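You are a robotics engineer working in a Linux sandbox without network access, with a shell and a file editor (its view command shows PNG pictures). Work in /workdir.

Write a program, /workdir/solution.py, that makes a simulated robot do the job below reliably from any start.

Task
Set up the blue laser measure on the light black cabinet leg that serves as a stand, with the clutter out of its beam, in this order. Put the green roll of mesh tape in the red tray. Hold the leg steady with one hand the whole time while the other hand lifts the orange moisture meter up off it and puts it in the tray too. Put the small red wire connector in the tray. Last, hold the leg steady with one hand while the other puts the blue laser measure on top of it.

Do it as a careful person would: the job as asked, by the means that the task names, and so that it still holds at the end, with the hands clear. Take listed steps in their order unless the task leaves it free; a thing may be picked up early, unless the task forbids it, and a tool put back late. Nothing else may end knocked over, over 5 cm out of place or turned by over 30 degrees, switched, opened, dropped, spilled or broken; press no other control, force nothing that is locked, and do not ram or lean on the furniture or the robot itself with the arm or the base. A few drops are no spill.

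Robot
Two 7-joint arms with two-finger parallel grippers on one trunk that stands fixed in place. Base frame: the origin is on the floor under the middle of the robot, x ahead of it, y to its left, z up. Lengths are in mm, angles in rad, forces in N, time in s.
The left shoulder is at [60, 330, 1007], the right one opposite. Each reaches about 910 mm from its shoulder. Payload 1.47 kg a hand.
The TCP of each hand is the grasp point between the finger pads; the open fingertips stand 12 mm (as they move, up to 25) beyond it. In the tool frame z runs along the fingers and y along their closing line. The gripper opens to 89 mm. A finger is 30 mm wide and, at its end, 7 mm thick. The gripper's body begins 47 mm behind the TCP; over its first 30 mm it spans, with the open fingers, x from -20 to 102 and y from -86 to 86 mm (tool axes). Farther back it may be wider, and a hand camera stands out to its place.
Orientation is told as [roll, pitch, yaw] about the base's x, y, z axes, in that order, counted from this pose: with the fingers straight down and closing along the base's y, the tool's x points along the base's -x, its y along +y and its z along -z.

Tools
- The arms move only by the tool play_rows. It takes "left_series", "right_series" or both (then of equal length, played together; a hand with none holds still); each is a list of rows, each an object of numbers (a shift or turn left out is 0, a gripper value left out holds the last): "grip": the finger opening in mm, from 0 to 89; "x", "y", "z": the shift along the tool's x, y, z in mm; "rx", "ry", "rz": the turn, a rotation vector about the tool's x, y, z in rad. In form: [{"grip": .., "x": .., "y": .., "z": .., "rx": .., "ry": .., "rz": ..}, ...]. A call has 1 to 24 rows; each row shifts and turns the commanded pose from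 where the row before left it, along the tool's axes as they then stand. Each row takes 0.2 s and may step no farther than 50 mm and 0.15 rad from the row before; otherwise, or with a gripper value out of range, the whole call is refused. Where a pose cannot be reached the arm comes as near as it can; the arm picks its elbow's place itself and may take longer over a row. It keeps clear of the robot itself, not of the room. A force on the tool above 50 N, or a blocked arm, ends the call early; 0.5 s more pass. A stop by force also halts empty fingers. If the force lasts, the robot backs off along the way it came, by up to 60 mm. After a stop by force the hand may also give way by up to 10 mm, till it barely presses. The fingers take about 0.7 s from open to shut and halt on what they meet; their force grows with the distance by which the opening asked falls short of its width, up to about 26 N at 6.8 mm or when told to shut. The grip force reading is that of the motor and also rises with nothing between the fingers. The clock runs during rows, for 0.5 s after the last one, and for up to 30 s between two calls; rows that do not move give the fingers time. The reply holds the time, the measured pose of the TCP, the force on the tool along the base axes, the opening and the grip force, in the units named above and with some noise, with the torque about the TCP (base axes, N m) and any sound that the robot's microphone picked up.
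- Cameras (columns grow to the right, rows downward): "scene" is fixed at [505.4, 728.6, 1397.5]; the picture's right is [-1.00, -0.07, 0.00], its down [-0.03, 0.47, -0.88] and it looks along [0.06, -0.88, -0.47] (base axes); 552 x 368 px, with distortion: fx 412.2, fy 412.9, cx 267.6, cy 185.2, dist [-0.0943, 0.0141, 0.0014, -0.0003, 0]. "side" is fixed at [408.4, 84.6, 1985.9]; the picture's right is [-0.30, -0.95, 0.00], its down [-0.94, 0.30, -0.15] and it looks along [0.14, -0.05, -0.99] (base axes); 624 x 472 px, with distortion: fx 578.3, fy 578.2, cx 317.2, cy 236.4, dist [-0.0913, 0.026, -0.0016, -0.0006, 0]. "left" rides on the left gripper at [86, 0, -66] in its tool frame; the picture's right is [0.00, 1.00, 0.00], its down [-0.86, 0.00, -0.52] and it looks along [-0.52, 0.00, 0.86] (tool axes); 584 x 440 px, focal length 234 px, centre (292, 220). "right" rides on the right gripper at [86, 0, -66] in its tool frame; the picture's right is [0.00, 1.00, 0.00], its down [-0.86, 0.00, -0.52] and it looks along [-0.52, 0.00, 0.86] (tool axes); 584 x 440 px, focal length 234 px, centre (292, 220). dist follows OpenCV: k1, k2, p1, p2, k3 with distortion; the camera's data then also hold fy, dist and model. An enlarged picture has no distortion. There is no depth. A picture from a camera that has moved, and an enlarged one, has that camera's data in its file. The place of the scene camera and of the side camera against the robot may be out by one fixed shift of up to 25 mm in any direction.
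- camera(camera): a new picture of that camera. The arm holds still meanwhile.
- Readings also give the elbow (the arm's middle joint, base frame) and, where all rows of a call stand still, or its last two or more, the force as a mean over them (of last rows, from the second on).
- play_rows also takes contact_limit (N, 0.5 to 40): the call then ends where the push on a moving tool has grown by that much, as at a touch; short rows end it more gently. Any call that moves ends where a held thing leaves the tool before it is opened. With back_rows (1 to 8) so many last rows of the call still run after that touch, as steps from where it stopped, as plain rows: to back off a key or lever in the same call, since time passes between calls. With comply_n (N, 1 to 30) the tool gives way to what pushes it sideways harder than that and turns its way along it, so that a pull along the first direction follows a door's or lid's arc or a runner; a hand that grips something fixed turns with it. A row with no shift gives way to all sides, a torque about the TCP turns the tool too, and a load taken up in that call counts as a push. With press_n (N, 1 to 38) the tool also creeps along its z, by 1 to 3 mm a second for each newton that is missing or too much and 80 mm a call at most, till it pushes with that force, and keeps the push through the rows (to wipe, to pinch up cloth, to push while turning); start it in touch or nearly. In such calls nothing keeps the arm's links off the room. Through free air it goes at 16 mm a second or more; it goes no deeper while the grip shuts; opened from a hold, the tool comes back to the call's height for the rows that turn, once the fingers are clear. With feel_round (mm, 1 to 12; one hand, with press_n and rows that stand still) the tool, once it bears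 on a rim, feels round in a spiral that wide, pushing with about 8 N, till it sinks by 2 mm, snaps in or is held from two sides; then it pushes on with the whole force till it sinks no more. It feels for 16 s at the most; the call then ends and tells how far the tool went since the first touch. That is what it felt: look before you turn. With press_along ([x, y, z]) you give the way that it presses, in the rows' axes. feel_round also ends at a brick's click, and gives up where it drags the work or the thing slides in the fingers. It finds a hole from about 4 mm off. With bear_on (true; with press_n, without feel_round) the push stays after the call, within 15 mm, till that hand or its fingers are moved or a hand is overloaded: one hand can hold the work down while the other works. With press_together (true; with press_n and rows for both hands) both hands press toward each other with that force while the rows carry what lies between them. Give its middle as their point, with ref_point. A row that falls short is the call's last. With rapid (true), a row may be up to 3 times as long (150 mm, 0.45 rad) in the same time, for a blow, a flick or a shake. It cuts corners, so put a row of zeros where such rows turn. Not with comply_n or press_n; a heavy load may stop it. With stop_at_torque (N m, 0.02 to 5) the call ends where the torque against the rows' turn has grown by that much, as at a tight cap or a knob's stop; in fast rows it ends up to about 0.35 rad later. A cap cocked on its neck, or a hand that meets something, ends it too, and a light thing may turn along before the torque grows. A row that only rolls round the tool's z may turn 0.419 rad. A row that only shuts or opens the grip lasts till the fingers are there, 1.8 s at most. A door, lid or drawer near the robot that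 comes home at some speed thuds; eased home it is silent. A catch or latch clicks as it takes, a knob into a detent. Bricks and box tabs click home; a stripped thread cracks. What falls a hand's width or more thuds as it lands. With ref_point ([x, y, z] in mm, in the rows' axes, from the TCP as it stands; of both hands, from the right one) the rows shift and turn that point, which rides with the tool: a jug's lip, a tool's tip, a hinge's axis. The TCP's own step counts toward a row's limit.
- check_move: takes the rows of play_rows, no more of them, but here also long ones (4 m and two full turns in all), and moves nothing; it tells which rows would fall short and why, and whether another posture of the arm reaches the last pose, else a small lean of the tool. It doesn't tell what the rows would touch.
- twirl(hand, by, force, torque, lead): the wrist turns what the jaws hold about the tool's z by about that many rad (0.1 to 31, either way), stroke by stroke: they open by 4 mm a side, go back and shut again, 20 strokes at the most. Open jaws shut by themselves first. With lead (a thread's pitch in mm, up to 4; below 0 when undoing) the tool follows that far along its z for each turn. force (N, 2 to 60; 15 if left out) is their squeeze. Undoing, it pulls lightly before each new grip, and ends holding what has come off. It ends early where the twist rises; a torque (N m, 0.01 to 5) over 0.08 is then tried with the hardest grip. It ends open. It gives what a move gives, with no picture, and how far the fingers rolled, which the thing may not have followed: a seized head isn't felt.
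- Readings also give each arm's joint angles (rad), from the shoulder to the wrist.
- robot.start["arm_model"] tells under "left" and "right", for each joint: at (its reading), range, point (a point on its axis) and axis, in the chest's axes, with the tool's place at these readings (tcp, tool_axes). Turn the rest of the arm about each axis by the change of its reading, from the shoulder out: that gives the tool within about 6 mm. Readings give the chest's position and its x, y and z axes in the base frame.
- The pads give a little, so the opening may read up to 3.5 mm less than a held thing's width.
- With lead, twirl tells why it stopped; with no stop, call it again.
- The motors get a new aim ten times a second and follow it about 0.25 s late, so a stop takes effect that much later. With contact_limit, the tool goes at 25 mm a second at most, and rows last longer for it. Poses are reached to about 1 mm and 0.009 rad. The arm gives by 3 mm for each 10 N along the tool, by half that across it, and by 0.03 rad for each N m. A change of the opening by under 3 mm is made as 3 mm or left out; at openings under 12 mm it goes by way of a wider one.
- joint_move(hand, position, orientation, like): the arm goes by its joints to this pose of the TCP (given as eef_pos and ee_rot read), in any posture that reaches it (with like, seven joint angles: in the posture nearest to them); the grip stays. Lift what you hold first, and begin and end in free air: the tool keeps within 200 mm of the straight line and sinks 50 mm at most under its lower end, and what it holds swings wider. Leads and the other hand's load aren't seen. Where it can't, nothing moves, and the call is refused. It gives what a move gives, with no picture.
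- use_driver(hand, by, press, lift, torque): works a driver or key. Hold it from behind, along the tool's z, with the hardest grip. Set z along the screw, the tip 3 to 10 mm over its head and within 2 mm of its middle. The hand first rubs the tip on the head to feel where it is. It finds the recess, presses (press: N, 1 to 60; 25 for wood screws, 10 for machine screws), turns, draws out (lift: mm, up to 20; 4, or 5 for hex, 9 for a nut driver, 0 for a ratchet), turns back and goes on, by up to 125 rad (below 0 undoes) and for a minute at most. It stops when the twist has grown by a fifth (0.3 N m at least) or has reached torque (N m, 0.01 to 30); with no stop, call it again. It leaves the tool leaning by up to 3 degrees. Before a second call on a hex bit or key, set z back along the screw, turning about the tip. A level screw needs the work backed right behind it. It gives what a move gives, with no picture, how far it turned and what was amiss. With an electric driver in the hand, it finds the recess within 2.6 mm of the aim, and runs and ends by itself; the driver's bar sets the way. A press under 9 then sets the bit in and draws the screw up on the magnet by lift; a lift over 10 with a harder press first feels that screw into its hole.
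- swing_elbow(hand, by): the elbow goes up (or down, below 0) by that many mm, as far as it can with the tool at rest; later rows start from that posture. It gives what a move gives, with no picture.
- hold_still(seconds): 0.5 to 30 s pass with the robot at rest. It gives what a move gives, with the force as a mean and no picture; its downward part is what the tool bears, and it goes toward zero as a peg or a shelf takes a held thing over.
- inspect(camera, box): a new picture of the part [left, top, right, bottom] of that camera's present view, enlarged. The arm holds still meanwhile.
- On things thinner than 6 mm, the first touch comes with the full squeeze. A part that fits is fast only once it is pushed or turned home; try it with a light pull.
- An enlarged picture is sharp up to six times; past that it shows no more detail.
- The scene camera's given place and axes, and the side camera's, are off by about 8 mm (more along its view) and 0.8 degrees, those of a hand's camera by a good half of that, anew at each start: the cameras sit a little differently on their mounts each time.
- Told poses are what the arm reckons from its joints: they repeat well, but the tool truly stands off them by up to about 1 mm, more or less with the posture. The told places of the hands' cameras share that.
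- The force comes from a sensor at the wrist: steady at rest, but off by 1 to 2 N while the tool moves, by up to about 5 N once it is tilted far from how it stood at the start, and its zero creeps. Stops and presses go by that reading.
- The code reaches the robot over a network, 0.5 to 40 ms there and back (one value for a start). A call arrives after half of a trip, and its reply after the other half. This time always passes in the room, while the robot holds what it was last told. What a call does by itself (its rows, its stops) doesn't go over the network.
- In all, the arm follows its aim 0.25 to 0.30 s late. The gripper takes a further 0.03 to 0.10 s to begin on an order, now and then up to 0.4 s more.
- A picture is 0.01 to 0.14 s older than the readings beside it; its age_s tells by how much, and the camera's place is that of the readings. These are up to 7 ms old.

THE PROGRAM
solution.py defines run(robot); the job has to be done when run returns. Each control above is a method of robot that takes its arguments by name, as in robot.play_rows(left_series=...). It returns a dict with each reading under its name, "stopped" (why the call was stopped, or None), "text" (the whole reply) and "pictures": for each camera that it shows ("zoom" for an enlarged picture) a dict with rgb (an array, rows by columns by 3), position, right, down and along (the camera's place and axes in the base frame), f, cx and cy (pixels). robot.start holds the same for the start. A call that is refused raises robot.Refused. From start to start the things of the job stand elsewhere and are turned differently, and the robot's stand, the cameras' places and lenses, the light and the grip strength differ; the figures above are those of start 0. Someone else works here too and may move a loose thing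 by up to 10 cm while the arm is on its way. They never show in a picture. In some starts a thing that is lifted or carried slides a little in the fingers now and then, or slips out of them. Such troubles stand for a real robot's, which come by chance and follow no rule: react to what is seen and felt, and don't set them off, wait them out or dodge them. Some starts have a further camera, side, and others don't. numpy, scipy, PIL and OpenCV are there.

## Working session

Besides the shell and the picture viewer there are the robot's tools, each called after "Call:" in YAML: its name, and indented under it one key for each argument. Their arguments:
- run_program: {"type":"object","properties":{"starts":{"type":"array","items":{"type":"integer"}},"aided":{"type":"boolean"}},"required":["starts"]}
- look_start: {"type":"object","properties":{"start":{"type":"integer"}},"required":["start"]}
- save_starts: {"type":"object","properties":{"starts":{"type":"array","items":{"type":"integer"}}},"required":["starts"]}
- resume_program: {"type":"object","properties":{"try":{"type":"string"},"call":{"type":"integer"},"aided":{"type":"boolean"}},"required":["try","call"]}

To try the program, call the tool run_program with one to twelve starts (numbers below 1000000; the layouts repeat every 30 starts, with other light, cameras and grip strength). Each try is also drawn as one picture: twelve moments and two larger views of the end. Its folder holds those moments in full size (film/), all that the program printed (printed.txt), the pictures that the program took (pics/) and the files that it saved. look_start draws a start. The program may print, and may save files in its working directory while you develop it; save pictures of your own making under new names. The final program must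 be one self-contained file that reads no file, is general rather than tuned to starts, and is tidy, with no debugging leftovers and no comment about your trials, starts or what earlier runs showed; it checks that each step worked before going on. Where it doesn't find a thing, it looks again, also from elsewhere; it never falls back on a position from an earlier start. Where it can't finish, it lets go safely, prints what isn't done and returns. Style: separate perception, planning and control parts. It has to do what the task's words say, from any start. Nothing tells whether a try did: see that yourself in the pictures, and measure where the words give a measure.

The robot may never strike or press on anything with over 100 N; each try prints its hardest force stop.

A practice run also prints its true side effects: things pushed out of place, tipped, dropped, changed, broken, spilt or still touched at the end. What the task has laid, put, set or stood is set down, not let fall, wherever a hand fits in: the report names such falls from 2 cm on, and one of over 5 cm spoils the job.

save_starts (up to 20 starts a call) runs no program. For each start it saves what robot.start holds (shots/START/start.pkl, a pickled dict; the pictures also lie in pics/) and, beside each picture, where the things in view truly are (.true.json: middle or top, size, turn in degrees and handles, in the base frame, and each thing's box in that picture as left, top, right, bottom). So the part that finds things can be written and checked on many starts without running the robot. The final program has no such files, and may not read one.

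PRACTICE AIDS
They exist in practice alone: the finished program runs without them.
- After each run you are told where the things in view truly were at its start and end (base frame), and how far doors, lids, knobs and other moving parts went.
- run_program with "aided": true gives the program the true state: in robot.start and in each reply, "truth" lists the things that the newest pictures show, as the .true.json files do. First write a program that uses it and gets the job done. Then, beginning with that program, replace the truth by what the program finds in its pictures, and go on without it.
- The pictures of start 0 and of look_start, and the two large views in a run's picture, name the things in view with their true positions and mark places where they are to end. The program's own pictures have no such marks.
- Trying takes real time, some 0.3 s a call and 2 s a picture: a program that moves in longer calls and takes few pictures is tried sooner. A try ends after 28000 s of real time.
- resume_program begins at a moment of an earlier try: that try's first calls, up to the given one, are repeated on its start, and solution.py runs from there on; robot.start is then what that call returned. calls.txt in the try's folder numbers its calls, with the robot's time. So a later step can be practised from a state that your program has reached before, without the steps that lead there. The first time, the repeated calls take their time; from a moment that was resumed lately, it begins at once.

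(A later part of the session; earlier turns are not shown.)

```bash
cd /workdir; cat src/e_control.py; sed -n 1,250p src/f_task.py
```

```text
# ======================================================================================
# Control
# ======================================================================================

FINGERS_DOWN = np.diag([-1.0, 1.0, -1.0])


class Driver:
    """The robot's controls in terms of poses, and its latest readings.

    Each move gives the reason why it stopped early, or None.
    """

    def __init__(self, robot):
        self.robot = robot
        self.readings = dict(robot.start)

    def tool(self, hand):
        spin = Rotation.from_euler("xyz", self.readings[hand + "_ee_rot"]).as_matrix()
        return pose_of(self.readings[hand + "_eef_pos"], spin @ FINGERS_DOWN)

    def joints(self, hand):
        return np.array(self.readings[hand + "_joint angles"], float)

    def gap(self, hand):
        return float(np.clip(self.readings[hand + "_finger_gap"], 0, OPEN))

    def picture(self, camera):
        return self.robot.camera(camera=camera)["pictures"][camera]

    def command(self, control, **arguments):
        reply = getattr(self.robot, control)(**arguments)
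        self.readings.update(reply)
        trace_call(self, control, arguments, reply)  #DEV
        return reply["stopped"]

    def pass_through(self, hand, poses, **options):
        """Take the tool through these poses, one row each."""
        rows = []
        for start, end in zip([self.tool(hand)] + list(poses), poses):
            step = invert(start) @ end
            values = np.r_[step[:3, 3], Rotation.from_matrix(step[:3, :3]).as_rotvec()]
            rows.append(dict(zip(("x", "y", "z", "rx", "ry", "rz"), values.tolist())))
        for first in range(0, len(rows), 24):
            series = {hand + "_series": rows[first:first + 24]}
            stopped = self.command("play_rows", **series, **options)
            if stopped:
                return stopped
        return None

    def glide(self, hand, goal, step=30.0, **options):
        """Move the tool straight to a pose; long steps start and end gently."""
        start = self.tool(hand)
        distance, angle = apart(start, goal)
        if distance < 0.7 and angle < 0.006:
            return None
        count = int(np.ceil(max(distance / step, angle / min(0.13, step / 200))))
        shares = np.r_[0.3, 0.7, np.ones(count - 1), 0.7, 0.3] if step > 8 else np.ones(count)
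        return self.pass_through(hand, blend(start, goal, np.cumsum(shares) / shares.sum()), **options)

    def swing(self, hand, arm, joints):
        """Move an arm by its joints, or along the same way by rows where that is refused."""
        tool = arm.tool(joints)
        angles = Rotation.from_matrix(tool[:3, :3] @ FINGERS_DOWN).as_euler("xyz")
        try:
            return self.command("joint_move", hand=hand, position=tool[:3, 3].tolist(),
                                orientation=angles.tolist(), like=joints.tolist())
        except self.robot.Refused as refusal:  #DEV
            note('REFUSED', refusal)  #DEV
            way = list(arm.tool(np.linspace(self.joints(hand), joints, 12)[1:]))  #DEV
            return self.pass_through(hand, subdivided([self.tool(hand)] + way, 35, 0.13)[1:])  #DEV
        except self.robot.Refused:
            way = list(arm.tool(np.linspace(self.joints(hand), joints, 12)[1:]))
            return self.pass_through(hand, subdivided([self.tool(hand)] + way, 35, 0.13)[1:])

    def grip(self, hand, *gaps):
        """Take the fingers through these openings."""
        rows = [{"grip": float(np.clip(gap, 0, OPEN))} for gap in gaps]
        return self.command("play_rows", **{hand + "_series": rows})

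    def set_gap(self, hand, gap):
        if abs(self.gap(hand) - gap) > 2.5:
            self.grip(hand, gap)

    def squeeze(self, hand, width):
        """Close on something of about this width, slowly where the pads meet it."""
        self.grip(hand, *np.arange(min(self.gap(hand) - 3, width + 15), width - 7, -3), 0)
        return self.gap(hand)

    def let_go(self, hand, opening):
        """Open the fingers, slowly at first."""
        gap = self.gap(hand)
        self.grip(hand, *np.arange(gap + 1, min(opening - 3, gap + 14), 3), opening)

    def drag(self, hand, slide, force):
        """Shift the tool over the bench while it presses down."""
        tool = self.tool(hand)
        poses = subdivided([tool, slide @ tool], 7, 1)[1:]
        return self.pass_through(hand, poses, press_n=force,
                                 press_along=(-UP @ tool[:3, :3]).tolist())


# ======================================================================================
# The task
# ======================================================================================

class Setback(Exception):
    """Things are not as planned; the step starts again from a fresh look."""


class Unfinished(Exception):
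    """A step can't be done."""


class Lookout:
    """Keeps the model of the room in step with what the cameras show."""

    def __init__(self, driver):
        start = driver.readings
        chest = pose_of(start["chest position"], np.array(start["chest axes"]).T)
        self.driver = driver
        self.room = Room({hand: Arm(start["arm_model"][hand], chest) for hand in HANDS})
        self.mounts = {camera: np.zeros(6) for camera in start["pictures"]}
        self.fixed_cameras = [camera for camera in start["pictures"] if camera not in HANDS]
        self.doubts = {}
        self.lost = set()
        self.load = None

    def now(self):
        """The room with the arms where they stand."""
        for hand in HANDS:
            self.room.stances[hand] = self.driver.joints(hand), self.driver.gap(hand)
        return self.room

    def shoot(self, camera, picture=None):
        room, load = self.now(), self.load
        things = dict(room.poses)
        if load:
            things[load.thing] = self.driver.tool(load.hand) @ load.held
        bodies = np.vstack([room.body(hand) for hand in HANDS if hand != camera])
        gap = self.driver.gap(camera) if camera in HANDS else None
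        picture = picture or self.driver.picture(camera)
        shot = Shot(camera, picture, self.mounts, gap, bodies, things, room.bench)
        keep_shot(self, shot, picture)  #DEV
        return shot

    def shoot_fixed(self):
        return [self.shoot(camera) for camera in self.fixed_cameras]

    def first_look(self, shots):
        """Place the large things roughly, each from the picture that shows it best."""
        for thing in (TRAY, METER, TAPE, LASER):
            rests = [(LEG_TOP if thing is METER else BENCH_TOP, UPRIGHT)]
            found = list(filter(None, (find(thing, [shot], rests) for shot in shots)))
            if found and thing not in self.room.poses:
                best = max(found, key=lambda one: merit(one) + 0.3 * (one.shots[0].camera != "scene"))
                self.room.poses[thing] = best.pose

    def align(self, shots):
        """Correct the cameras' mounts, and with them the places of the things and the bench."""
        room = self.room
        for sighting in align_cameras(shots, room.poses.items()):
            room.poses[sighting.shape] = sighting.pose
        bench = find_bench(shots, room.poses.items())
        room.bench = room.bench if bench is None else bench
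        note('bench', room.bench[:2, 3], np.degrees(heading(room.bench[:, 0])), {c: m * [1, 1, 1, 57.3, 57.3, 57.3] for c, m in self.mounts.items()})  #DEV

    def over_tray(self, pose):
        tray = self.room.poses.get(TRAY)
        return tray is not None and from_box((invert(tray) @ pose)[:3, 3], *TRAY_INSIDE) < 0

    def settled(self, sighting):
        """The sighting of a thing at the level of what bears it."""
        thing, pose = sighting.shape, sighting.pose
        if thing is not TRAY and self.over_tray(pose) and pose[2, 3] < LEG_TOP:
            lowest = carry(pose, np.vstack(thing.parts))[:, 2].min()
            sighting = resting(thing, shift(z=max(0, TRAY_FLOOR - lowest)) @ pose, sighting.shots)
            adjust([sighting], (5, 3, 3))
        return sighting

    def spot(self, thing, shots):
        """Look for a thing all over these pictures; tells whether it was found."""
        room = self.room
        rests = [(BENCH_TOP, attitude) for attitude in ATTITUDES.get(thing, [UPRIGHT])]
        rests += [(LEG_TOP, UPRIGHT)] * (thing in (METER, LASER))
        known = [pair for pair in room.poses.items()
                 if thing is CONNECTOR and pair[0] in (TRAY, LASER, METER)]

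        def allowed(pose):
            off_leg = length((pose - room.poses.get(LEG, pose))[:2, 3]) > 60
            return room.over_bench(pose[None, :3, 3], -15)[0] and not (pose[2, 3] > LEG_TOP and off_leg)

        found = find(thing, shots, rests, known, allowed)
        note_sight(self, 'spot', thing, shots, found)  #DEV
        if found is not None:
            self.record(self.settled(found))
        return found is not None

    def record(self, sighting):
        thing = sighting.shape
        self.room.poses[thing], self.doubts[thing] = sighting.pose, doubt(sighting)
        self.lost.discard(thing)

    def expect(self, thing, pose):
        """Note where a thing should be after it was handled."""
        self.room.poses[thing], self.doubts[thing] = pose, np.inf

    def observe(self, shots):
        """Check the things against these pictures; gives those that are seen."""
        room, seen = self.room, set()
        for thing, pose in list(room.poses.items()):
            if thing is CONNECTOR and self.over_tray(pose):
                continue
            sighting = refit(thing, pose, shots)
            if sighting.in_view < 0.15:
                continue
            note_sight(self, 'fit', thing, shots, sighting)  #DEV
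            if sighting.support > 0.38:
                seen.add(thing)
                moved = displacement(thing, pose, sighting.pose)
                if sighting.in_view > 0.3 and sighting.support > 0.45 and doubt(sighting) < max(
                        1.3 * self.doubts.get(thing, 2.5), moved / 2.5):
                    self.record(sighting)
            elif sighting.in_view > 0.45 and self.spot(thing, shots):
                seen.add(thing)
            elif sighting.in_view > 0.45:
                self.lost.add(thing)
        self.lost -= seen
        return seen

    def weigh_up_load(self, shot):
        """Measure how the held thing lies in the hand."""
        load = self.load
        held = None if load.thing is CONNECTOR else find_in_hand(load.thing, shot, load.held)
        if held is not None:
            load.held = held
            shot.things[load.thing] = shot.tool @ held


def displacement(thing, before, after):
    """How far the parts of a thing have moved, leaving out the turn of a round one."""
    distance, angle = apart(before, after)
    if thing.round:
        angle = length(after[:3, 2] - before[:3, 2])
    return distance + angle * thing.radius


class Hands:
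    """The moves of the hands, each checked as it goes."""

    def __init__(self, driver, lookout):
        self.driver, self.lookout, self.room = driver, lookout, lookout.room
        self.hold = None
        self.trails = {hand: [] for hand in HANDS}

    def space(self, hand):
        return Workspace(self.lookout.now(), hand)

    def free(self):
        return [hand for hand in HANDS if not (self.hold and self.hold.hand == hand)]

    def travel(self, hand, joints):
        """Move an empty hand through free air; tells whether there was a way."""
        driver = self.driver
        if np.abs(driver.joints(hand) - joints).max() < 0.04:
            return True
        stops = plan_travel(self.space(hand), driver.joints(hand), joints, driver.gap(hand))
        note('no way') if stops is None else None  #DEV
        for stop in stops or ():
            stopped = driver.swing(hand, self.room.arms[hand], stop)
            if stopped:
                raise Setback(f"the {hand} arm was stopped: {stopped}")
        return stops is not None

    def park(self, *hands):
        for hand in hands:
            if self.travel(hand, home_joints(self.room.arms[hand], hand)):
                self.driver.set_gap(hand, OPEN)

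    def view(self, hand, point, unlike=()):
        """Bring a hand's camera to a view of a point; gives its azimuth, or None."""
        views = [view for view in plan_views(self.space(hand), point)
                 if all(abs(wrap(view.azimuth - azimuth)) > 0.9 for azimuth in unlike)]
        for view in views[:4]:
            if self.travel(hand, view.joints):
                self.driver.set_gap(hand, OPEN)
                return view.azimuth
        return None

    def follow(self, hand, waypoints, **options):
        for waypoint in waypoints:
            stopped = self.driver.glide(hand, waypoint, **options)
            distance, angle = apart(self.driver.tool(hand), waypoint)
            if stopped or distance > 6 or angle > 0.06:
                raise Setback(f"the {hand} hand was stopped: {stopped or 'it fell short'}")

    def back_out(self, hand):
        """Take an empty hand out from among the things."""
        driver = self.driver
        way = plan_way_out(self.space(hand), driver.joints(hand), driver.gap(hand), 80)
        trail, self.trails[hand] = self.trails[hand], []
        for waypoint in way.waypoints if way else trail[::-1] or [shift(z=35) @ driver.tool(hand)]:
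            driver.glide(hand, waypoint, step=12)

    def watch(self, hand, thing, planned):
        """Check by the hand's camera that all stands as planned; gives the thing's small shift."""
        self.lookout.observe([self.lookout.shoot(hand)])
        if thing in self.lookout.lost:
            raise Setback(f"the {thing.name} is not where it was")
        for one, pose in planned.items():
            if displacement(one, pose, self.room.poses[one]) > (8 if one is thing else 14):
                raise Setback(f"the {one.name} has moved")
        now = self.room.poses[thing]
        return shift(*(now - planned[thing])[:3, 3]) if thing.round else now @ invert(planned[thing])

    def approach(self, grasp, way_in, thing, planned):
        """Bring the fingers to a thing, following it with the camera on the way."""
        hand, driver = grasp.hand, self.driver
        driver.set_gap(hand, grasp.opening)
        if not self.travel(hand, way_in.path[-1]):
            raise Setback(f"there is no way to the {thing.name}")
        way = way_in.waypoints[-2::-1] or [blend(way_in.waypoints[0], grasp.tool, 0.5)]
        for waypoint in way + [grasp.tool]:
            moved = self.watch(hand, thing, planned)
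            self.trails[hand].append(driver.tool(hand))
            self.follow(hand, [moved @ waypoint], step=8, contact_limit=5)
        moved = self.watch(hand, thing, planned)
        if apart(moved @ grasp.tool, driver.tool(hand))[0] > 2:
            self.follow(hand, [moved @ grasp.tool], step=3, contact_limit=5)
        return moved

    def take_hold(self, hold, planned):
        self.approach(hold, hold.way_in, LEG, planned)
        gap = self.driver.squeeze(hold.hand, hold.width)
        if abs(gap - hold.width) > 9:
            self.driver.let_go(hold.hand, hold.opening)
            raise Setback("the fingers missed the leg")
        self.hold, self.trails[hold.hand] = hold, self.trails[hold.hand][-2:]

    def release_hold(self):
        hold, self.hold = self.hold, None
        if hold:
            self.driver.let_go(hold.hand, hold.opening)
            self.back_out(hold.hand)
            self.lookout.observe([self.lookout.shoot(hold.hand)])
            self.park(hold.hand)

    def pick(self, plan, thing, planned):
        grasp, hand = plan.grasp, plan.grasp.hand
        self.approach(grasp, plan.way_in, thing, planned)
```

```bash
cd /workdir; sed -n 250,540p src/f_task.py; cat src/dev_hooks.py; cat build.py ed.py rp.py tr.sh
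```

```text
        self.approach(grasp, plan.way_in, thing, planned)
        gap = self.driver.squeeze(hand, grasp.width)
        note('gripped', thing.name, gap, grasp.width)  #DEV
        if not -8 < gap - grasp.width < 7:
            self.driver.let_go(hand, grasp.opening)
            raise Setback(f"the fingers missed the {thing.name}")
        self.lookout.load = SimpleNamespace(hand=hand, thing=thing, held=grasp.held, width=gap,
                                            opening=grasp.opening, origin=self.room.poses.pop(thing))
        self.trails[hand] = []
        off = self.driver.tool(hand) @ invert(grasp.tool)
        self.convey([off @ waypoint for waypoint in plan.lift.waypoints], step=5)

    def convey(self, waypoints, **options):
        """Move the loaded hand, and check that the load is still in it."""
        try:
            self.follow(self.lookout.load.hand, waypoints, **options)
        finally:
            self.check_grip()

    def check_grip(self):
        load = self.lookout.load
        if self.driver.gap(load.hand) < 0.6 * load.width:
            pose = self.driver.tool(load.hand) @ load.held
            pose[2, 3] = BENCH_TOP + load.thing.size[2] / 2
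            self.lookout.load = None
            self.lookout.expect(load.thing, pose)
            raise Setback(f"the {load.thing.name} slipped out of the fingers")

    def look_past_load(self):
        shot = self.lookout.shoot(self.lookout.load.hand)
        self.lookout.weigh_up_load(shot)
        self.lookout.observe([shot])

    def bring_over(self, targets):
        """Carry the load to just over a target, as often as it takes; gives the delivery."""
        load, driver = self.lookout.load, self.driver
        hand, thing = load.hand, load.thing
        self.look_past_load()
        for _ in range(4):
            held, planned = load.held, dict(self.room.poses)
            attitude = resting_attitude(thing, driver.tool(hand) @ held)
            delivery = plan_delivery(self.space(hand), driver.joints(hand), thing, held, load.width,
                                     targets(self.room, thing, attitude))
            if delivery is None:
                break
            note('delivery', delivery.cost, 'short', delivery.short, 'cl', delivery.carry.clearance, delivery.target[:3, 3])  #DEV
            self.convey(delivery.carry.waypoints[:-1])
            self.look_past_load()
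            if displacement(thing, held, load.held) < 7 and all(
                    displacement(one, pose, self.room.poses[one]) < 4 for one, pose in planned.items()):
                delivery.tool = delivery.tool @ held @ invert(load.held)
                return delivery
        raise Setback(f"there is no way to set the {thing.name} down")

    def deliver(self, targets):
        """Set the load down on a target by touch, let go and back out."""
        load, driver = self.lookout.load, self.driver
        hand, thing = load.hand, load.thing
        delivery = self.bring_over(targets)
        down = delivery.tool
        over = shift(z=driver.tool(hand)[2, 3] - down[2, 3]) @ down
        self.convey([over], step=8)
        touched = (driver.glide(hand, shift(z=6) @ down, step=5, contact_limit=3.5)
                   or driver.glide(hand, shift(z=0 if delivery.short else -5) @ down, step=1.5,
                                   contact_limit=2.5))
        self.check_grip()
        note('set down', bool(touched), (driver.tool(hand) - down)[:3, 3])  #DEV
        if driver.tool(hand)[2, 3] - down[2, 3] > 12:
            self.convey([over], step=8)
            raise Setback(f"the {thing.name} met something on the way down")
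        driver.let_go(hand, delivery.opening)
        self.lookout.load = None
        self.lookout.expect(thing, delivery.target)
        off = shift(*(driver.tool(hand) - delivery.way_out.tools[0])[:3, 3])
        self.follow(hand, [off @ waypoint for waypoint in delivery.way_out.waypoints], step=12)

    def drag(self, plan, thing, planned):
        """Slide a thing over the bench with the fingertips on its top."""
        hand, driver = plan.touch.hand, self.driver
        moved = self.approach(plan.touch, plan.way_in, thing, planned)
        if not driver.glide(hand, shift(z=-14) @ moved @ plan.touch.tool, step=1.5, contact_limit=3):
            raise Setback(f"the fingertips missed the {thing.name}")
        start = driver.tool(hand)
        driver.drag(hand, plan.slide, force=4)
        self.trails[hand] = []
        self.lookout.expect(thing, shift(*(driver.tool(hand) - start)[:2, 3]) @ self.room.poses[thing])
        driver.glide(hand, shift(z=9) @ driver.tool(hand), step=4)
        self.back_out(hand)


STEPS = (SimpleNamespace(thing=TAPE, goal=TRAY, steadied=False),
         SimpleNamespace(thing=METER, goal=TRAY, steadied=True),
         SimpleNamespace(thing=CONNECTOR, goal=TRAY, steadied=False),
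         SimpleNamespace(thing=LASER, goal=LEG, steadied=True))


def described(step):
    return f"put the {step.thing.name} {'in' if step.goal is TRAY else 'on'} the {step.goal.name}"


class Job:
    """The steps of the job, and what is done when one goes wrong."""

    ATTEMPTS = 6
    FAIR_COST = 6.5

    def __init__(self, robot):
        self.driver = Driver(robot)
        self.lookout = Lookout(self.driver)
        self.hands = Hands(self.driver, self.lookout)
        self.room = self.lookout.room
        self.tape_ends = (-1, 1)
        self.done = []

    def survey(self):
        """Find the bench and the things, and correct the cameras' mounts."""
        room, lookout, hands = self.room, self.lookout, self.hands
        shots = [lookout.shoot(*pair) for pair in self.driver.readings["pictures"].items()]
        lookout.first_look(shots)
        lookout.align(shots)
        if METER in room.poses:
            room.poses[LEG] = LEG.standing(*room.poses[METER][:2, 3], BENCH_TOP)
        middle = carry(room.bench, np.array([[-270.0, 190, 30]]))[0]
        hands.park(*HANDS)
        shots = lookout.shoot_fixed()
        for hand in HANDS:
            azimuths = []
            for _ in range(2):
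                azimuth = hands.view(hand, middle, azimuths)
                if azimuth is not None:
                    azimuths.append(azimuth)
                    shots.append(lookout.shoot(hand))
            hands.park(hand)
        lookout.first_look(shots)
        lookout.align(shots)
        close = [shot for shot in shots if shot.camera in HANDS]
        lookout.observe(close)
        for thing in (LEG, CONNECTOR):
            if thing not in room.poses:
                lookout.spot(thing, close) or lookout.spot(thing, shots)
        room.clutter = find_clutter(shots, room.poses.items(), room.bench)
        note_clutter(room)  #DEV

    def search(self, thing):
        """Find a thing with a hand's camera, from one place after another."""
        room, lookout, hands = self.room, self.lookout, self.hands
        if thing in lookout.lost or thing not in room.poses:
            lookout.spot(thing, lookout.shoot_fixed())
        spots = [room.poses[thing][:3, 3]] * 3 if thing in room.poses else []
        spots += list(carry(room.bench, corners((-380, -620, -150), (170, 400), (0,))))
        azimuths = []
        for spot in spots:
            for hand in sorted(hands.free(), key=lambda h: length(spot - room.arms[h].shoulder)):
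                hands.park(*set(hands.free()) - {hand})
                azimuth = hands.view(hand, spot, azimuths[-1:])
                if azimuth is not None:
                    azimuths.append(azimuth)
                    shot = lookout.shoot(hand)
                    if lookout.spot(thing, [shot]):
                        lookout.observe([shot])
                        return
                    break
        room.poses.pop(thing, None)
        raise Unfinished(f"the {thing.name} can't be found")

    def is_in_place(self, step):
        pose, goal = self.room.poses.get(step.thing), self.room.poses[step.goal]
        if pose is None:
            return False
        if step.goal is LEG:
            return length((pose - goal)[:2, 3]) < 14 and pose[2, 3] > LEG_TOP and pose[2, 2] > 0.98
        local = carry(invert(goal) @ pose, step.thing.skin)
        return from_box(local, *TRAY_INSIDE).max() < 8 and local[:, 2].min() < -18

    def targets(self, step):
        """The function that gives the places for the step's thing."""
        if step.goal is LEG:
            return leg_targets
        return functools.partial(tray_targets, ends=self.tape_ends)

    def plan_step(self, step, room):
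        thing = step.thing
        targets = self.targets(step)(room, thing, resting_attitude(thing, room.poses[thing]))
        planner = plan_steadied if step.steadied and not self.hands.hold else plan_alone
        middle = (room.poses[thing] + room.poses[step.goal])[:3, 3] / 2
        best = None
        for hand in sorted(self.hands.free(), key=lambda h: length(middle - room.arms[h].shoulder)):
            best = cheapest([best, planner(Workspace(room, hand), thing, targets)])
            if best and best.cost < (4.2 if best.hold else 2.5):
                break
        return best

    def choose_tape_end(self):
        """Give the tape the end of the tray that suits it and the meter best."""
        room, costs = self.lookout.now(), {}
        for end in (-1, 1):
            self.tape_ends = (end,)
            after = room.imagined({TAPE: room.poses[TRAY] @ shift(45 * end, 0, -1)})
            plans = self.plan_step(STEPS[0], room), self.plan_step(STEPS[1], after)
            costs[end] = sum(plan.cost if plan else 15 for plan in plans)
        self.tape_ends = (min(costs, key=costs.get),)
        note('tape end', costs)  #DEV

    def attempt(self, step):
        """Do a step, or bring its thing to a better place for it; tells whether it's done."""
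        lookout, hands, thing = self.lookout, self.hands, step.thing
        hands.park(*hands.free())
        room, planned = lookout.now(), dict(self.room.poses)
        plan = self.plan_step(step, room)
        note_plan(plan)  #DEV
        if plan is None and hands.hold:
            hands.release_hold()
            return False
        if (plan is None or plan.cost > self.FAIR_COST) and planned[thing][2, 3] < LEG_TOP:
            detour = plan_relocation(room, thing, hands.free(), functools.partial(self.plan_step, step))
            note_plan(detour)  #DEV
            if detour and (plan is None or detour.cost < plan.cost + 2):
                if hasattr(detour, "touch"):
                    hands.drag(detour, thing, planned)
                else:
                    hands.pick(detour, thing, planned)
                    hands.deliver(lambda *_: detour.targets)
                self.search(thing)
                return False
        if plan is None:
            raise Unfinished(f"the hands can't get at the {thing.name}")
        if plan.hold:
            hands.take_hold(plan.hold, planned)
        hands.pick(plan, thing, planned)
        hands.deliver(self.targets(step))
        if thing is not CONNECTOR and thing not in lookout.observe([lookout.shoot(plan.grasp.hand)]):
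            self.search(thing)
        hands.park(plan.grasp.hand)
        if self.is_in_place(step):
            hands.release_hold()
        return self.is_in_place(step)

    def recover(self):
        """Set down what a hand holds, and take the working hands out from among the things."""
        hands, load = self.hands, self.lookout.load
        if load:
            hands.deliver(lambda room, thing, attitude: bench_targets(
                Workspace(room.imagined({thing: load.origin}), load.hand), thing))
        for hand in hands.free():
            if hands.space(hand).clearance(self.driver.joints(hand)[None], self.driver.gap(hand)) < 12:
                hands.back_out(hand)

    def accomplish(self, step):
        unsure = False
        for _ in range(self.ATTEMPTS):
            try:
                if unsure:
                    self.recover()
                    self.search(step.thing)
                unsure = False
                self.hands.park(*self.hands.free())
                self.lookout.observe(self.lookout.shoot_fixed())
                for thing in (step.goal, step.thing) + (LEG,) * step.steadied:
                    if thing in self.lookout.lost or thing not in self.room.poses:
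                        self.search(thing)
                if self.attempt(step):
                    return
            except Setback as setback:
                print(f"Trying again to {described(step)}: {setback}")
                note('SETBACK', setback)  #DEV
                unsure = True
        raise Unfinished("it went wrong too often")

    def do(self):
        self.survey()
        self.choose_tape_end()
        for step in STEPS:
            note('=====', step.thing.name)  #DEV
            self.accomplish(step)
            self.done.append(step)


def run(robot):
    start_trace(robot)  #DEV
    job = Job(robot)
    try:
        job.do()
    except (Setback, Unfinished, robot.Refused) as reason:
        print("Stopping:", reason)
    for step in STEPS:
        if step not in job.done:
            print("Not done:", described(step))


import pickle, time, re
np.set_printoptions(precision=1, suppress=True, linewidth=220)
DEV = SimpleNamespace(n=0, shots=0, file=None, truth={}, t0=time.time(), clock=0, robot=None)
TRUE = {TRAY: 'punch list tray', TAPE: 'mesh tape', METER: 'moisture meter', LASER: 'laser measure', CONNECTOR: 'wire connector', LEG: 'cabinet leg'}
def note(*a):
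    if DEV.file:
        print('%5.1f|%4.0f' % (DEV.clock, time.process_time()), *[('%.2f' % x if isinstance(x, (float, np.floating)) else x) for x in a], file=DEV.file, flush=True)
def start_trace(robot):
    DEV.file = open('trace.txt', 'w')
    pickle.dump({k: robot.start[k] for k in ('arm_model', 'chest position', 'chest axes')}, open('robot.pkl', 'wb'))
    def picture(self, camera):
        reply = self.robot.camera(camera=camera); DEV.raw = reply.get('truth')
        return reply['pictures'][camera]
    Driver.picture = picture; DEV.raw = robot.start.get('truth')
def true_pose(thing):
    raw = DEV.raw
    if isinstance(raw, dict): raw = raw.get('things')
    for t in raw or ():
        if t['name'] == TRUE[thing] and 'centre' in t:
            return shift(*t['centre']) @ turn(z=np.radians(t['yaw'])) @ shift(-7.5 if thing is METER else 0)
def trace_call(driver, control, arguments, reply):
    DEV.n += 1; DEV.clock = reply['clock']
    h = arguments.get('hand') or ('left' if 'left_series' in arguments else 'right')
    rows = arguments.get(h + '_series', [])
    extra = [l for l in reply['text'].split('\n') if l.strip() and not l.startswith(('left_', 'right_', 'chest', 'clock')) and 'joints allow a turn' not in l and not l.startswith('stopped')]
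    dq = ' dq %.2f' % np.abs(driver.joints(h) - arguments['like']).max() if 'like' in arguments else ''
    note('  >', h[0], control[:5], len(rows), driver.tool(h)[:3, 3], 'F', np.array(reply[h + '_wrist_force']), 'g', driver.gap(h), dq, (reply['stopped'] or '')[:110], ' '.join(extra)[:260])
def dump_room(room):
    return dict(bench=room.bench, poses={k.name: v for k, v in room.poses.items()}, stances=dict(room.stances), clutter=None if room.clutter is None else room.clutter.data)
def keep_shot(job, shot, picture):
    DEV.shots += 1; shot.number = DEV.shots; DEV.room = job.room
    shot.truth = {k: true_pose(k) for k in TRUE}
    pickle.dump(dict(camera=shot.camera, picture=picture, mounts=dict(job.mounts), gap=shot.gap, bodies=shot.bodies, things={k.name: v for k, v in shot.things.items()}, truth={k.name: v for k, v in shot.truth.items()}, load=job.load and job.load.thing.name, room=dump_room(job.room)), open('s%03d.pkl' % DEV.shots, 'wb'))
def off_truth(shot, thing, pose):
    t = shot.truth[thing]
    return '' if t is None else 'err %s' % (pose - t)[:3, 3]
def note_sight(job, what, thing, shots, found):
    old = job.room.poses.get(thing)
    note('     ', what, thing.name.split()[-1], ','.join(s.camera[0] + str(s.number) for s in shots), *(('none',) if found is None else (found.pose[:3, 3], '%.0f' % np.degrees(heading(found.pose[:, 0])), 'up %.0f' % found.pose[2, 2], 'sup', found.support, 'view', found.in_view, 'moved', '-' if old is None else apart(old, found.pose)[0], off_truth(shots[-1], thing, found.pose))))
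def note_clutter(room):
    if room.clutter is not None:
        p = carry(invert(room.bench), np.c_[room.clutter.data, np.zeros(room.clutter.n)])
        note('clutter', len(p), p.min(0)[:2], p.max(0)[:2])
def note_plan(p):
    DEV.plans = getattr(DEV, 'plans', 0) + 1
    pickle.dump(dump_room(DEV.room), open('p%02d.pkl' % DEV.plans, 'wb'))
    if not p: return note('PLAN', DEV.plans, 'none')
    if hasattr(p, 'touch'): return note('PLAN', DEV.plans, 'drag', p.touch.hand, p.slide[:2, 3], p.cost)
    g = p.grasp; d = p.delivery
    note('PLAN', DEV.plans, '%s %.1f(g%.1f t%.0f x%.0f o%d|d%.1f sh%d cl%.0f)' % (g.hand[0], p.cost, g.cost, np.degrees(np.arccos(-g.tool[2, 2])), length(g.held[:3, 3]), g.opening - g.width, d.cost, d.short, d.carry.clearance), p.hold and 'hold %.1f spare %.0f slope %.0f' % (p.hold.cost, p.spare, np.degrees(np.arcsin(-p.hold.tool[2, 2]))))
import sys,glob
dev='final' not in sys.argv
src=''.join(open(f).read() for f in sorted(glob.glob('/workdir/src/[a-h]_*.py')))
if dev:
    src+=open('/workdir/src/dev_hooks.py').read()
    for a in sys.argv[1:]:
        if a.endswith('.py'): src+='\n\n'+open(a).read()
else: src=''.join(l for l in src.splitlines(True) if '#DEV' not in l)
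open('/workdir/'+('lib.py' if 'lib' in sys.argv else 'solution.py'),'w').write(src)
compile(src,'solution','exec')
class F:
    def __init__(s,p): s.p='/workdir/src/'+p; s.s=open(s.p).read()
    def sub(s,a,b):
        assert a in s.s, a[:70]
        s.s=s.s.replace(a,b); return s
    def rep(s,a,b,new):
        i=s.s.index(a); j=s.s.index(b,i) if b else len(s.s)
        s.s=s.s[:i]+new+s.s[j:]; return s
    def add(s,t): s.s+=t; return s
    def save(s): open(s.p,'w').write(s.s)
"""offline helpers: load the room of a run's plan"""
import os, sys, pickle, time
os.environ['OMP_NUM_THREADS']='1'
import subprocess; subprocess.run([sys.executable,'/workdir/build.py','lib'])
from lib import *
import lib
THINGS={t.name:t for t in TRUE}
def load_room(run,name):
    s=pickle.load(open(f'runs/{run}/robot.pkl','rb')); chest=pose_of(s['chest position'],np.array(s['chest axes']).T)
    room=Room({h:Arm(s['arm_model'][h],chest) for h in HANDS})
    d=pickle.load(open(f'runs/{run}/{name}.pkl','rb')); d=d.get('room',d)
    room.bench=d['bench']; room.poses={THINGS[k]:v for k,v in d['poses'].items()}; room.stances=d['stances']
    room.clutter=None if d['clutter'] is None else cKDTree(d['clutter'])
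    return room
def load_shot(run,n):
    d=pickle.load(open(f'runs/{run}/s{n:03d}.pkl','rb'))
    s=Shot(d['camera'],d['picture'],d['mounts'],d['gap'],d['bodies'],{THINGS[k]:v for k,v in d['things'].items()})
    s.truth={THINGS[k]:v for k,v in d['truth'].items()}; s.number=n
    return s
# tr.sh RUN: the main lines of a trace
grep -v "  fit \|  > \| bench \|clutter" runs/$1/trace.txt | cut -c1-${2:-150}
```

```bash
cd /workdir; cat show2.py ev.py q3.py t4.py par.sh; ls runs | tail -20; ls runs/015_start6 | head -80 | tr '\n' ' '
```

```text
"""show2.py RUNPREFIX start:n[:mask] ..."""
from show import *
ims=[]
for a in sys.argv[2:]:
    st,n,*c=a.split(':'); s=load_shot(f'{sys.argv[1]}_start{st}',int(n))
    im=np.repeat((s.mask(c[0].replace('_',' '))*255).astype(np.uint8)[...,None],3,2) if c else drawn(s)
    cv2.putText(im,'start '+st,(120,15),0,0.5,(0,255,255),1); ims.append(im)
sheet(ims,3 if len(ims)>4 else 2)
"""support at true poses and at displaced ones, over saved pictures"""
from rp import *
import glob,collections
rng=np.random.default_rng(0)
res=collections.defaultdict(list)
for run in sys.argv[1:]:
  files=sorted(glob.glob(f'runs/{run}/s[0-9]*.pkl'))[10:60]
  for f in files:
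    n=int(f[-7:-4]); s=load_shot(run,n)
    d=pickle.load(open(f,'rb'))
    if hasattr(s,'bench'): s.bench=d['room']['bench']
    for t,p in s.truth.items():
        if p is None or t.name==d['load']: continue
        if t is TRAY: p=p.copy(); p[2,3]=920
        s.things[t]=p
    for t,p in s.truth.items():
        if p is None or t.name==d['load']: continue
        p=s.things[t]
        f=refit(t,shift(*rng.normal(0,1,2))@p,[s])
        if f.in_view<0.3: continue
        a=rng.uniform(0,6.28); r=rng.uniform(15,60)
        q=shift(r*np.cos(a),r*np.sin(a))@p
        g=refit(t,q,[s]); back=apart(g.pose,p)[0]
        res[t.name,s.camera in HANDS].append((f.support,apart(f.pose,p)[0],g.support if back>8 and g.in_view>0.3 else np.nan,f.in_view,run,n))
for k,v in sorted(res.items()):
    a=np.array([x[:4] for x in v])
    print('%-15s hand=%d n=%3d sup min/5/50: %.2f %.2f %.2f | err 50/95/max %.1f %.1f %.1f | wrong sup 50/95/max %.2f %.2f %.2f'%(*k,len(a),*np.percentile(a[:,0],[0,5,50]),*np.percentile(a[:,1],[50,95,100]),*np.nanpercentile(a[:,2],[50,95,100])),[x[4][-6:]+':%d'%x[5] for x in sorted(v)[:2]],'%s:%d'%v[np.argmax(a[:,1])][4:])
from rp import *
for run,n,thing,w in (('015_start3',27,METER,56),('015_start5',27,METER,55.4),('015_start11',28,METER,54.7)):
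    room=load_room(run,'s%03d'%(n+1)); s=load_shot(run,n+1); room.poses.pop(thing,None)
    held=invert(s.tool)@s.things[thing]; hand=s.camera
    sp=Workspace(room,hand); J=room.stances[hand][0]; tool=sp.arm.tool(J)
    T=tray_targets(room,thing,UPRIGHT); print(run,len(T[0]),'tool err',(tool-s.tool)[:3,3],'load',sp.load_clearance(thing,(tool@held)[None]),'hand',sp.hand_clearance(tool[None],w),'arm',sp.arm_clearance(J[None],w))
    R=plan_releases(sp,thing,held,w,T,tool); print(len(R),[(round(float(r.cost),2),r.short) for r in R[:5]])
    for r in R[:3]:
        print(plan_carry(sp,J,thing,held,w,r) is not None)
        goal_foot = carry(r.tool @ held, thing.skin)[:, 2].min()
        levels=BENCH_TOP+np.array([74,86,114,145]); overs=np.array([shift(z=level - goal_foot) @ r.tool for level in levels])
        print(' posture',sp.postures(overs,w)[1],'hand',sp.hand_clearance(overs,w),'range',sp.arm.stretch(overs))
        for over in overs:
            wp=[tool,blend(tool,over,.5),over]; res=sp.sweep(J,wp+[r.tool],w)
            print('   load',sp.load_clearance(thing, subdivided(wp, 15, 0.15) @ held).min(), res and res.clearance)
from t1 import *
exec(open('src/c_arm.py').read()); exec(open('src/d_plan.py').read())
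import sys,os
if os.path.exists('src/d_plan2.py'): exec(open('src/d_plan2.py').read())
BEN=pickle.load(open('bench.pkl','rb'))
def mkroom(i):
    s,T=load(i); chest=pose_of(s['chest position'],np.array(s['chest axes']).T)
    room=Room({h:Arm(s['arm_model'][h],chest) for h in HANDS})
    room.poses={k:tpose(T,k) for k in NAMES}; room.poses[TRAY][2,3]=920
    r=invert(room.poses[LEG])@BEN[i]; room.bench=room.poses[LEG]@shift(370,r[1,3],-50)
    for h in HANDS: room.stances[h]=(home_joints(room.arms[h],h),89)
    return s,room
def desc(p):
    if not p: return '-'
    if hasattr(p,'touch'): return 'drag %s t%.0f %s %.1f'%(p.touch.hand[0],np.degrees(np.arccos(-p.touch.tool[2,2])),p.slide[:2,3],p.cost)
    g=p.grasp;d=p.delivery
    return '%s %.1f(g%.1f t%.0f x%.0f o%d|d%.1f sh%d cl%.0f)'%(g.hand[0],p.cost,g.cost,np.degrees(np.arccos(-g.tool[2,2])),length(g.held[:3,3]),g.opening-g.width,d.cost,d.short,d.carry.clearance)+(' H%.1f s%.0f sp%.0f'%(p.hold.cost,np.degrees(np.arcsin(-p.hold.tool[2,2])),p.spare) if p.hold else '')
I=np.eye(4)
def best(f,room,k,T): return cheapest(f(Workspace(room,h),k,T) for h in HANDS)
def full(f,room,k,T,limit=4.5):
    step=lambda r:best(f,r,k,T); p=step(room); out=desc(p)
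    for n in range(2):
        if p and p.cost<limit or k is METER: break
        r=plan_relocation(room,k,HANDS,step)
        if not r or (p and r.cost>p.cost+2): break
        room=room.imagined({k:r.target}); p=r.then; out+=' => '+desc(r)+' to %s => '%(invert(room.bench)@r.target)[:2,3]+desc(p)
    return out
if __name__=='__main__':
  for i in (map(int,sys.argv[2:]) if sys.argv[2:] else range(30)):
    s,room=mkroom(i); t0=time.time(); line=f'{i:2d}'; tray=room.poses[TRAY]
    sg=np.sign(tray[:3,0]@room.bench[:3,1])
    for e in (-1,1):
        if 'T' in sys.argv[1]: line+=' T%+d '%e+full(plan_alone,room,TAPE,tray_targets(room,TAPE,I,(e*sg,)),6)
        r2=room.imagined({TAPE:tray@shift(45*e*sg,0,-1)})
        if 'M' in sys.argv[1]: line+=' M%+d '%e+desc(best(plan_steadied,r2,METER,tray_targets(r2,METER,I)))
        r2=r2.imagined({METER:tray@shift(-79*e*sg,0,-12)@turn(z=np.pi/2)})
        if 'C' in sys.argv[1]: line+=' C%+d '%e+desc(best(plan_alone,r2,CONNECTOR,tray_targets(r2,CONNECTOR,I)))
    r2=r2.imagined({CONNECTOR:None})
    if 'L' in sys.argv[1]: line+=' L '+full(plan_steadied,r2,LASER,leg_targets(r2,LASER,I))
    print(line,'%.0fs'%(time.time()-t0),flush=True)
export OMP_NUM_THREADS=1
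(python "$@" $(seq 0 2 29) > v/o1.txt 2>&1 & python "$@" $(seq 1 2 29) > v/o2.txt 2>&1; wait); sort -s -n -k1,1 v/o1.txt v/o2.txt
011_start2
012_start2
013_start2
014_start0
014_start2
015_start0
015_start1
015_start10
015_start11
015_start12
015_start3
015_start4
015_start5
015_start6
015_start7
015_start8
015_start9
016_start5
017_start3
017_start5
calls.txt film film.png p01.pkl p02.pkl p03.pkl p04.pkl p05.pkl p06.pkl p07.pkl pics printed.txt robot.pkl s001.pkl s002.pkl s003.pkl s004.pkl s005.pkl s006.pkl s007.pkl s008.pkl s009.pkl s010.pkl s011.pkl s012.pkl s013.pkl s014.pkl s015.pkl s016.pkl s017.pkl s018.pkl s019.pkl s020.pkl s021.pkl s022.pkl s023.pkl s024.pkl s025.pkl s026.pkl s027.pkl s028.pkl s029.pkl s030.pkl s031.pkl s032.pkl s033.pkl s034.pkl s035.pkl s036.pkl s037.pkl s038.pkl s039.pkl s040.pkl s041.pkl s042.pkl s043.pkl s044.pkl s045.pkl s046.pkl s047.pkl s048.pkl s049.pkl s050.pkl s051.pkl s052.pkl s053.pkl s054.pkl s055.pkl s056.pkl s057.pkl s058.pkl s059.pkl s060.pkl s061.pkl s062.pkl s063.pkl s064.pkl s065.pkl s066.pkl s067.pkl 
```

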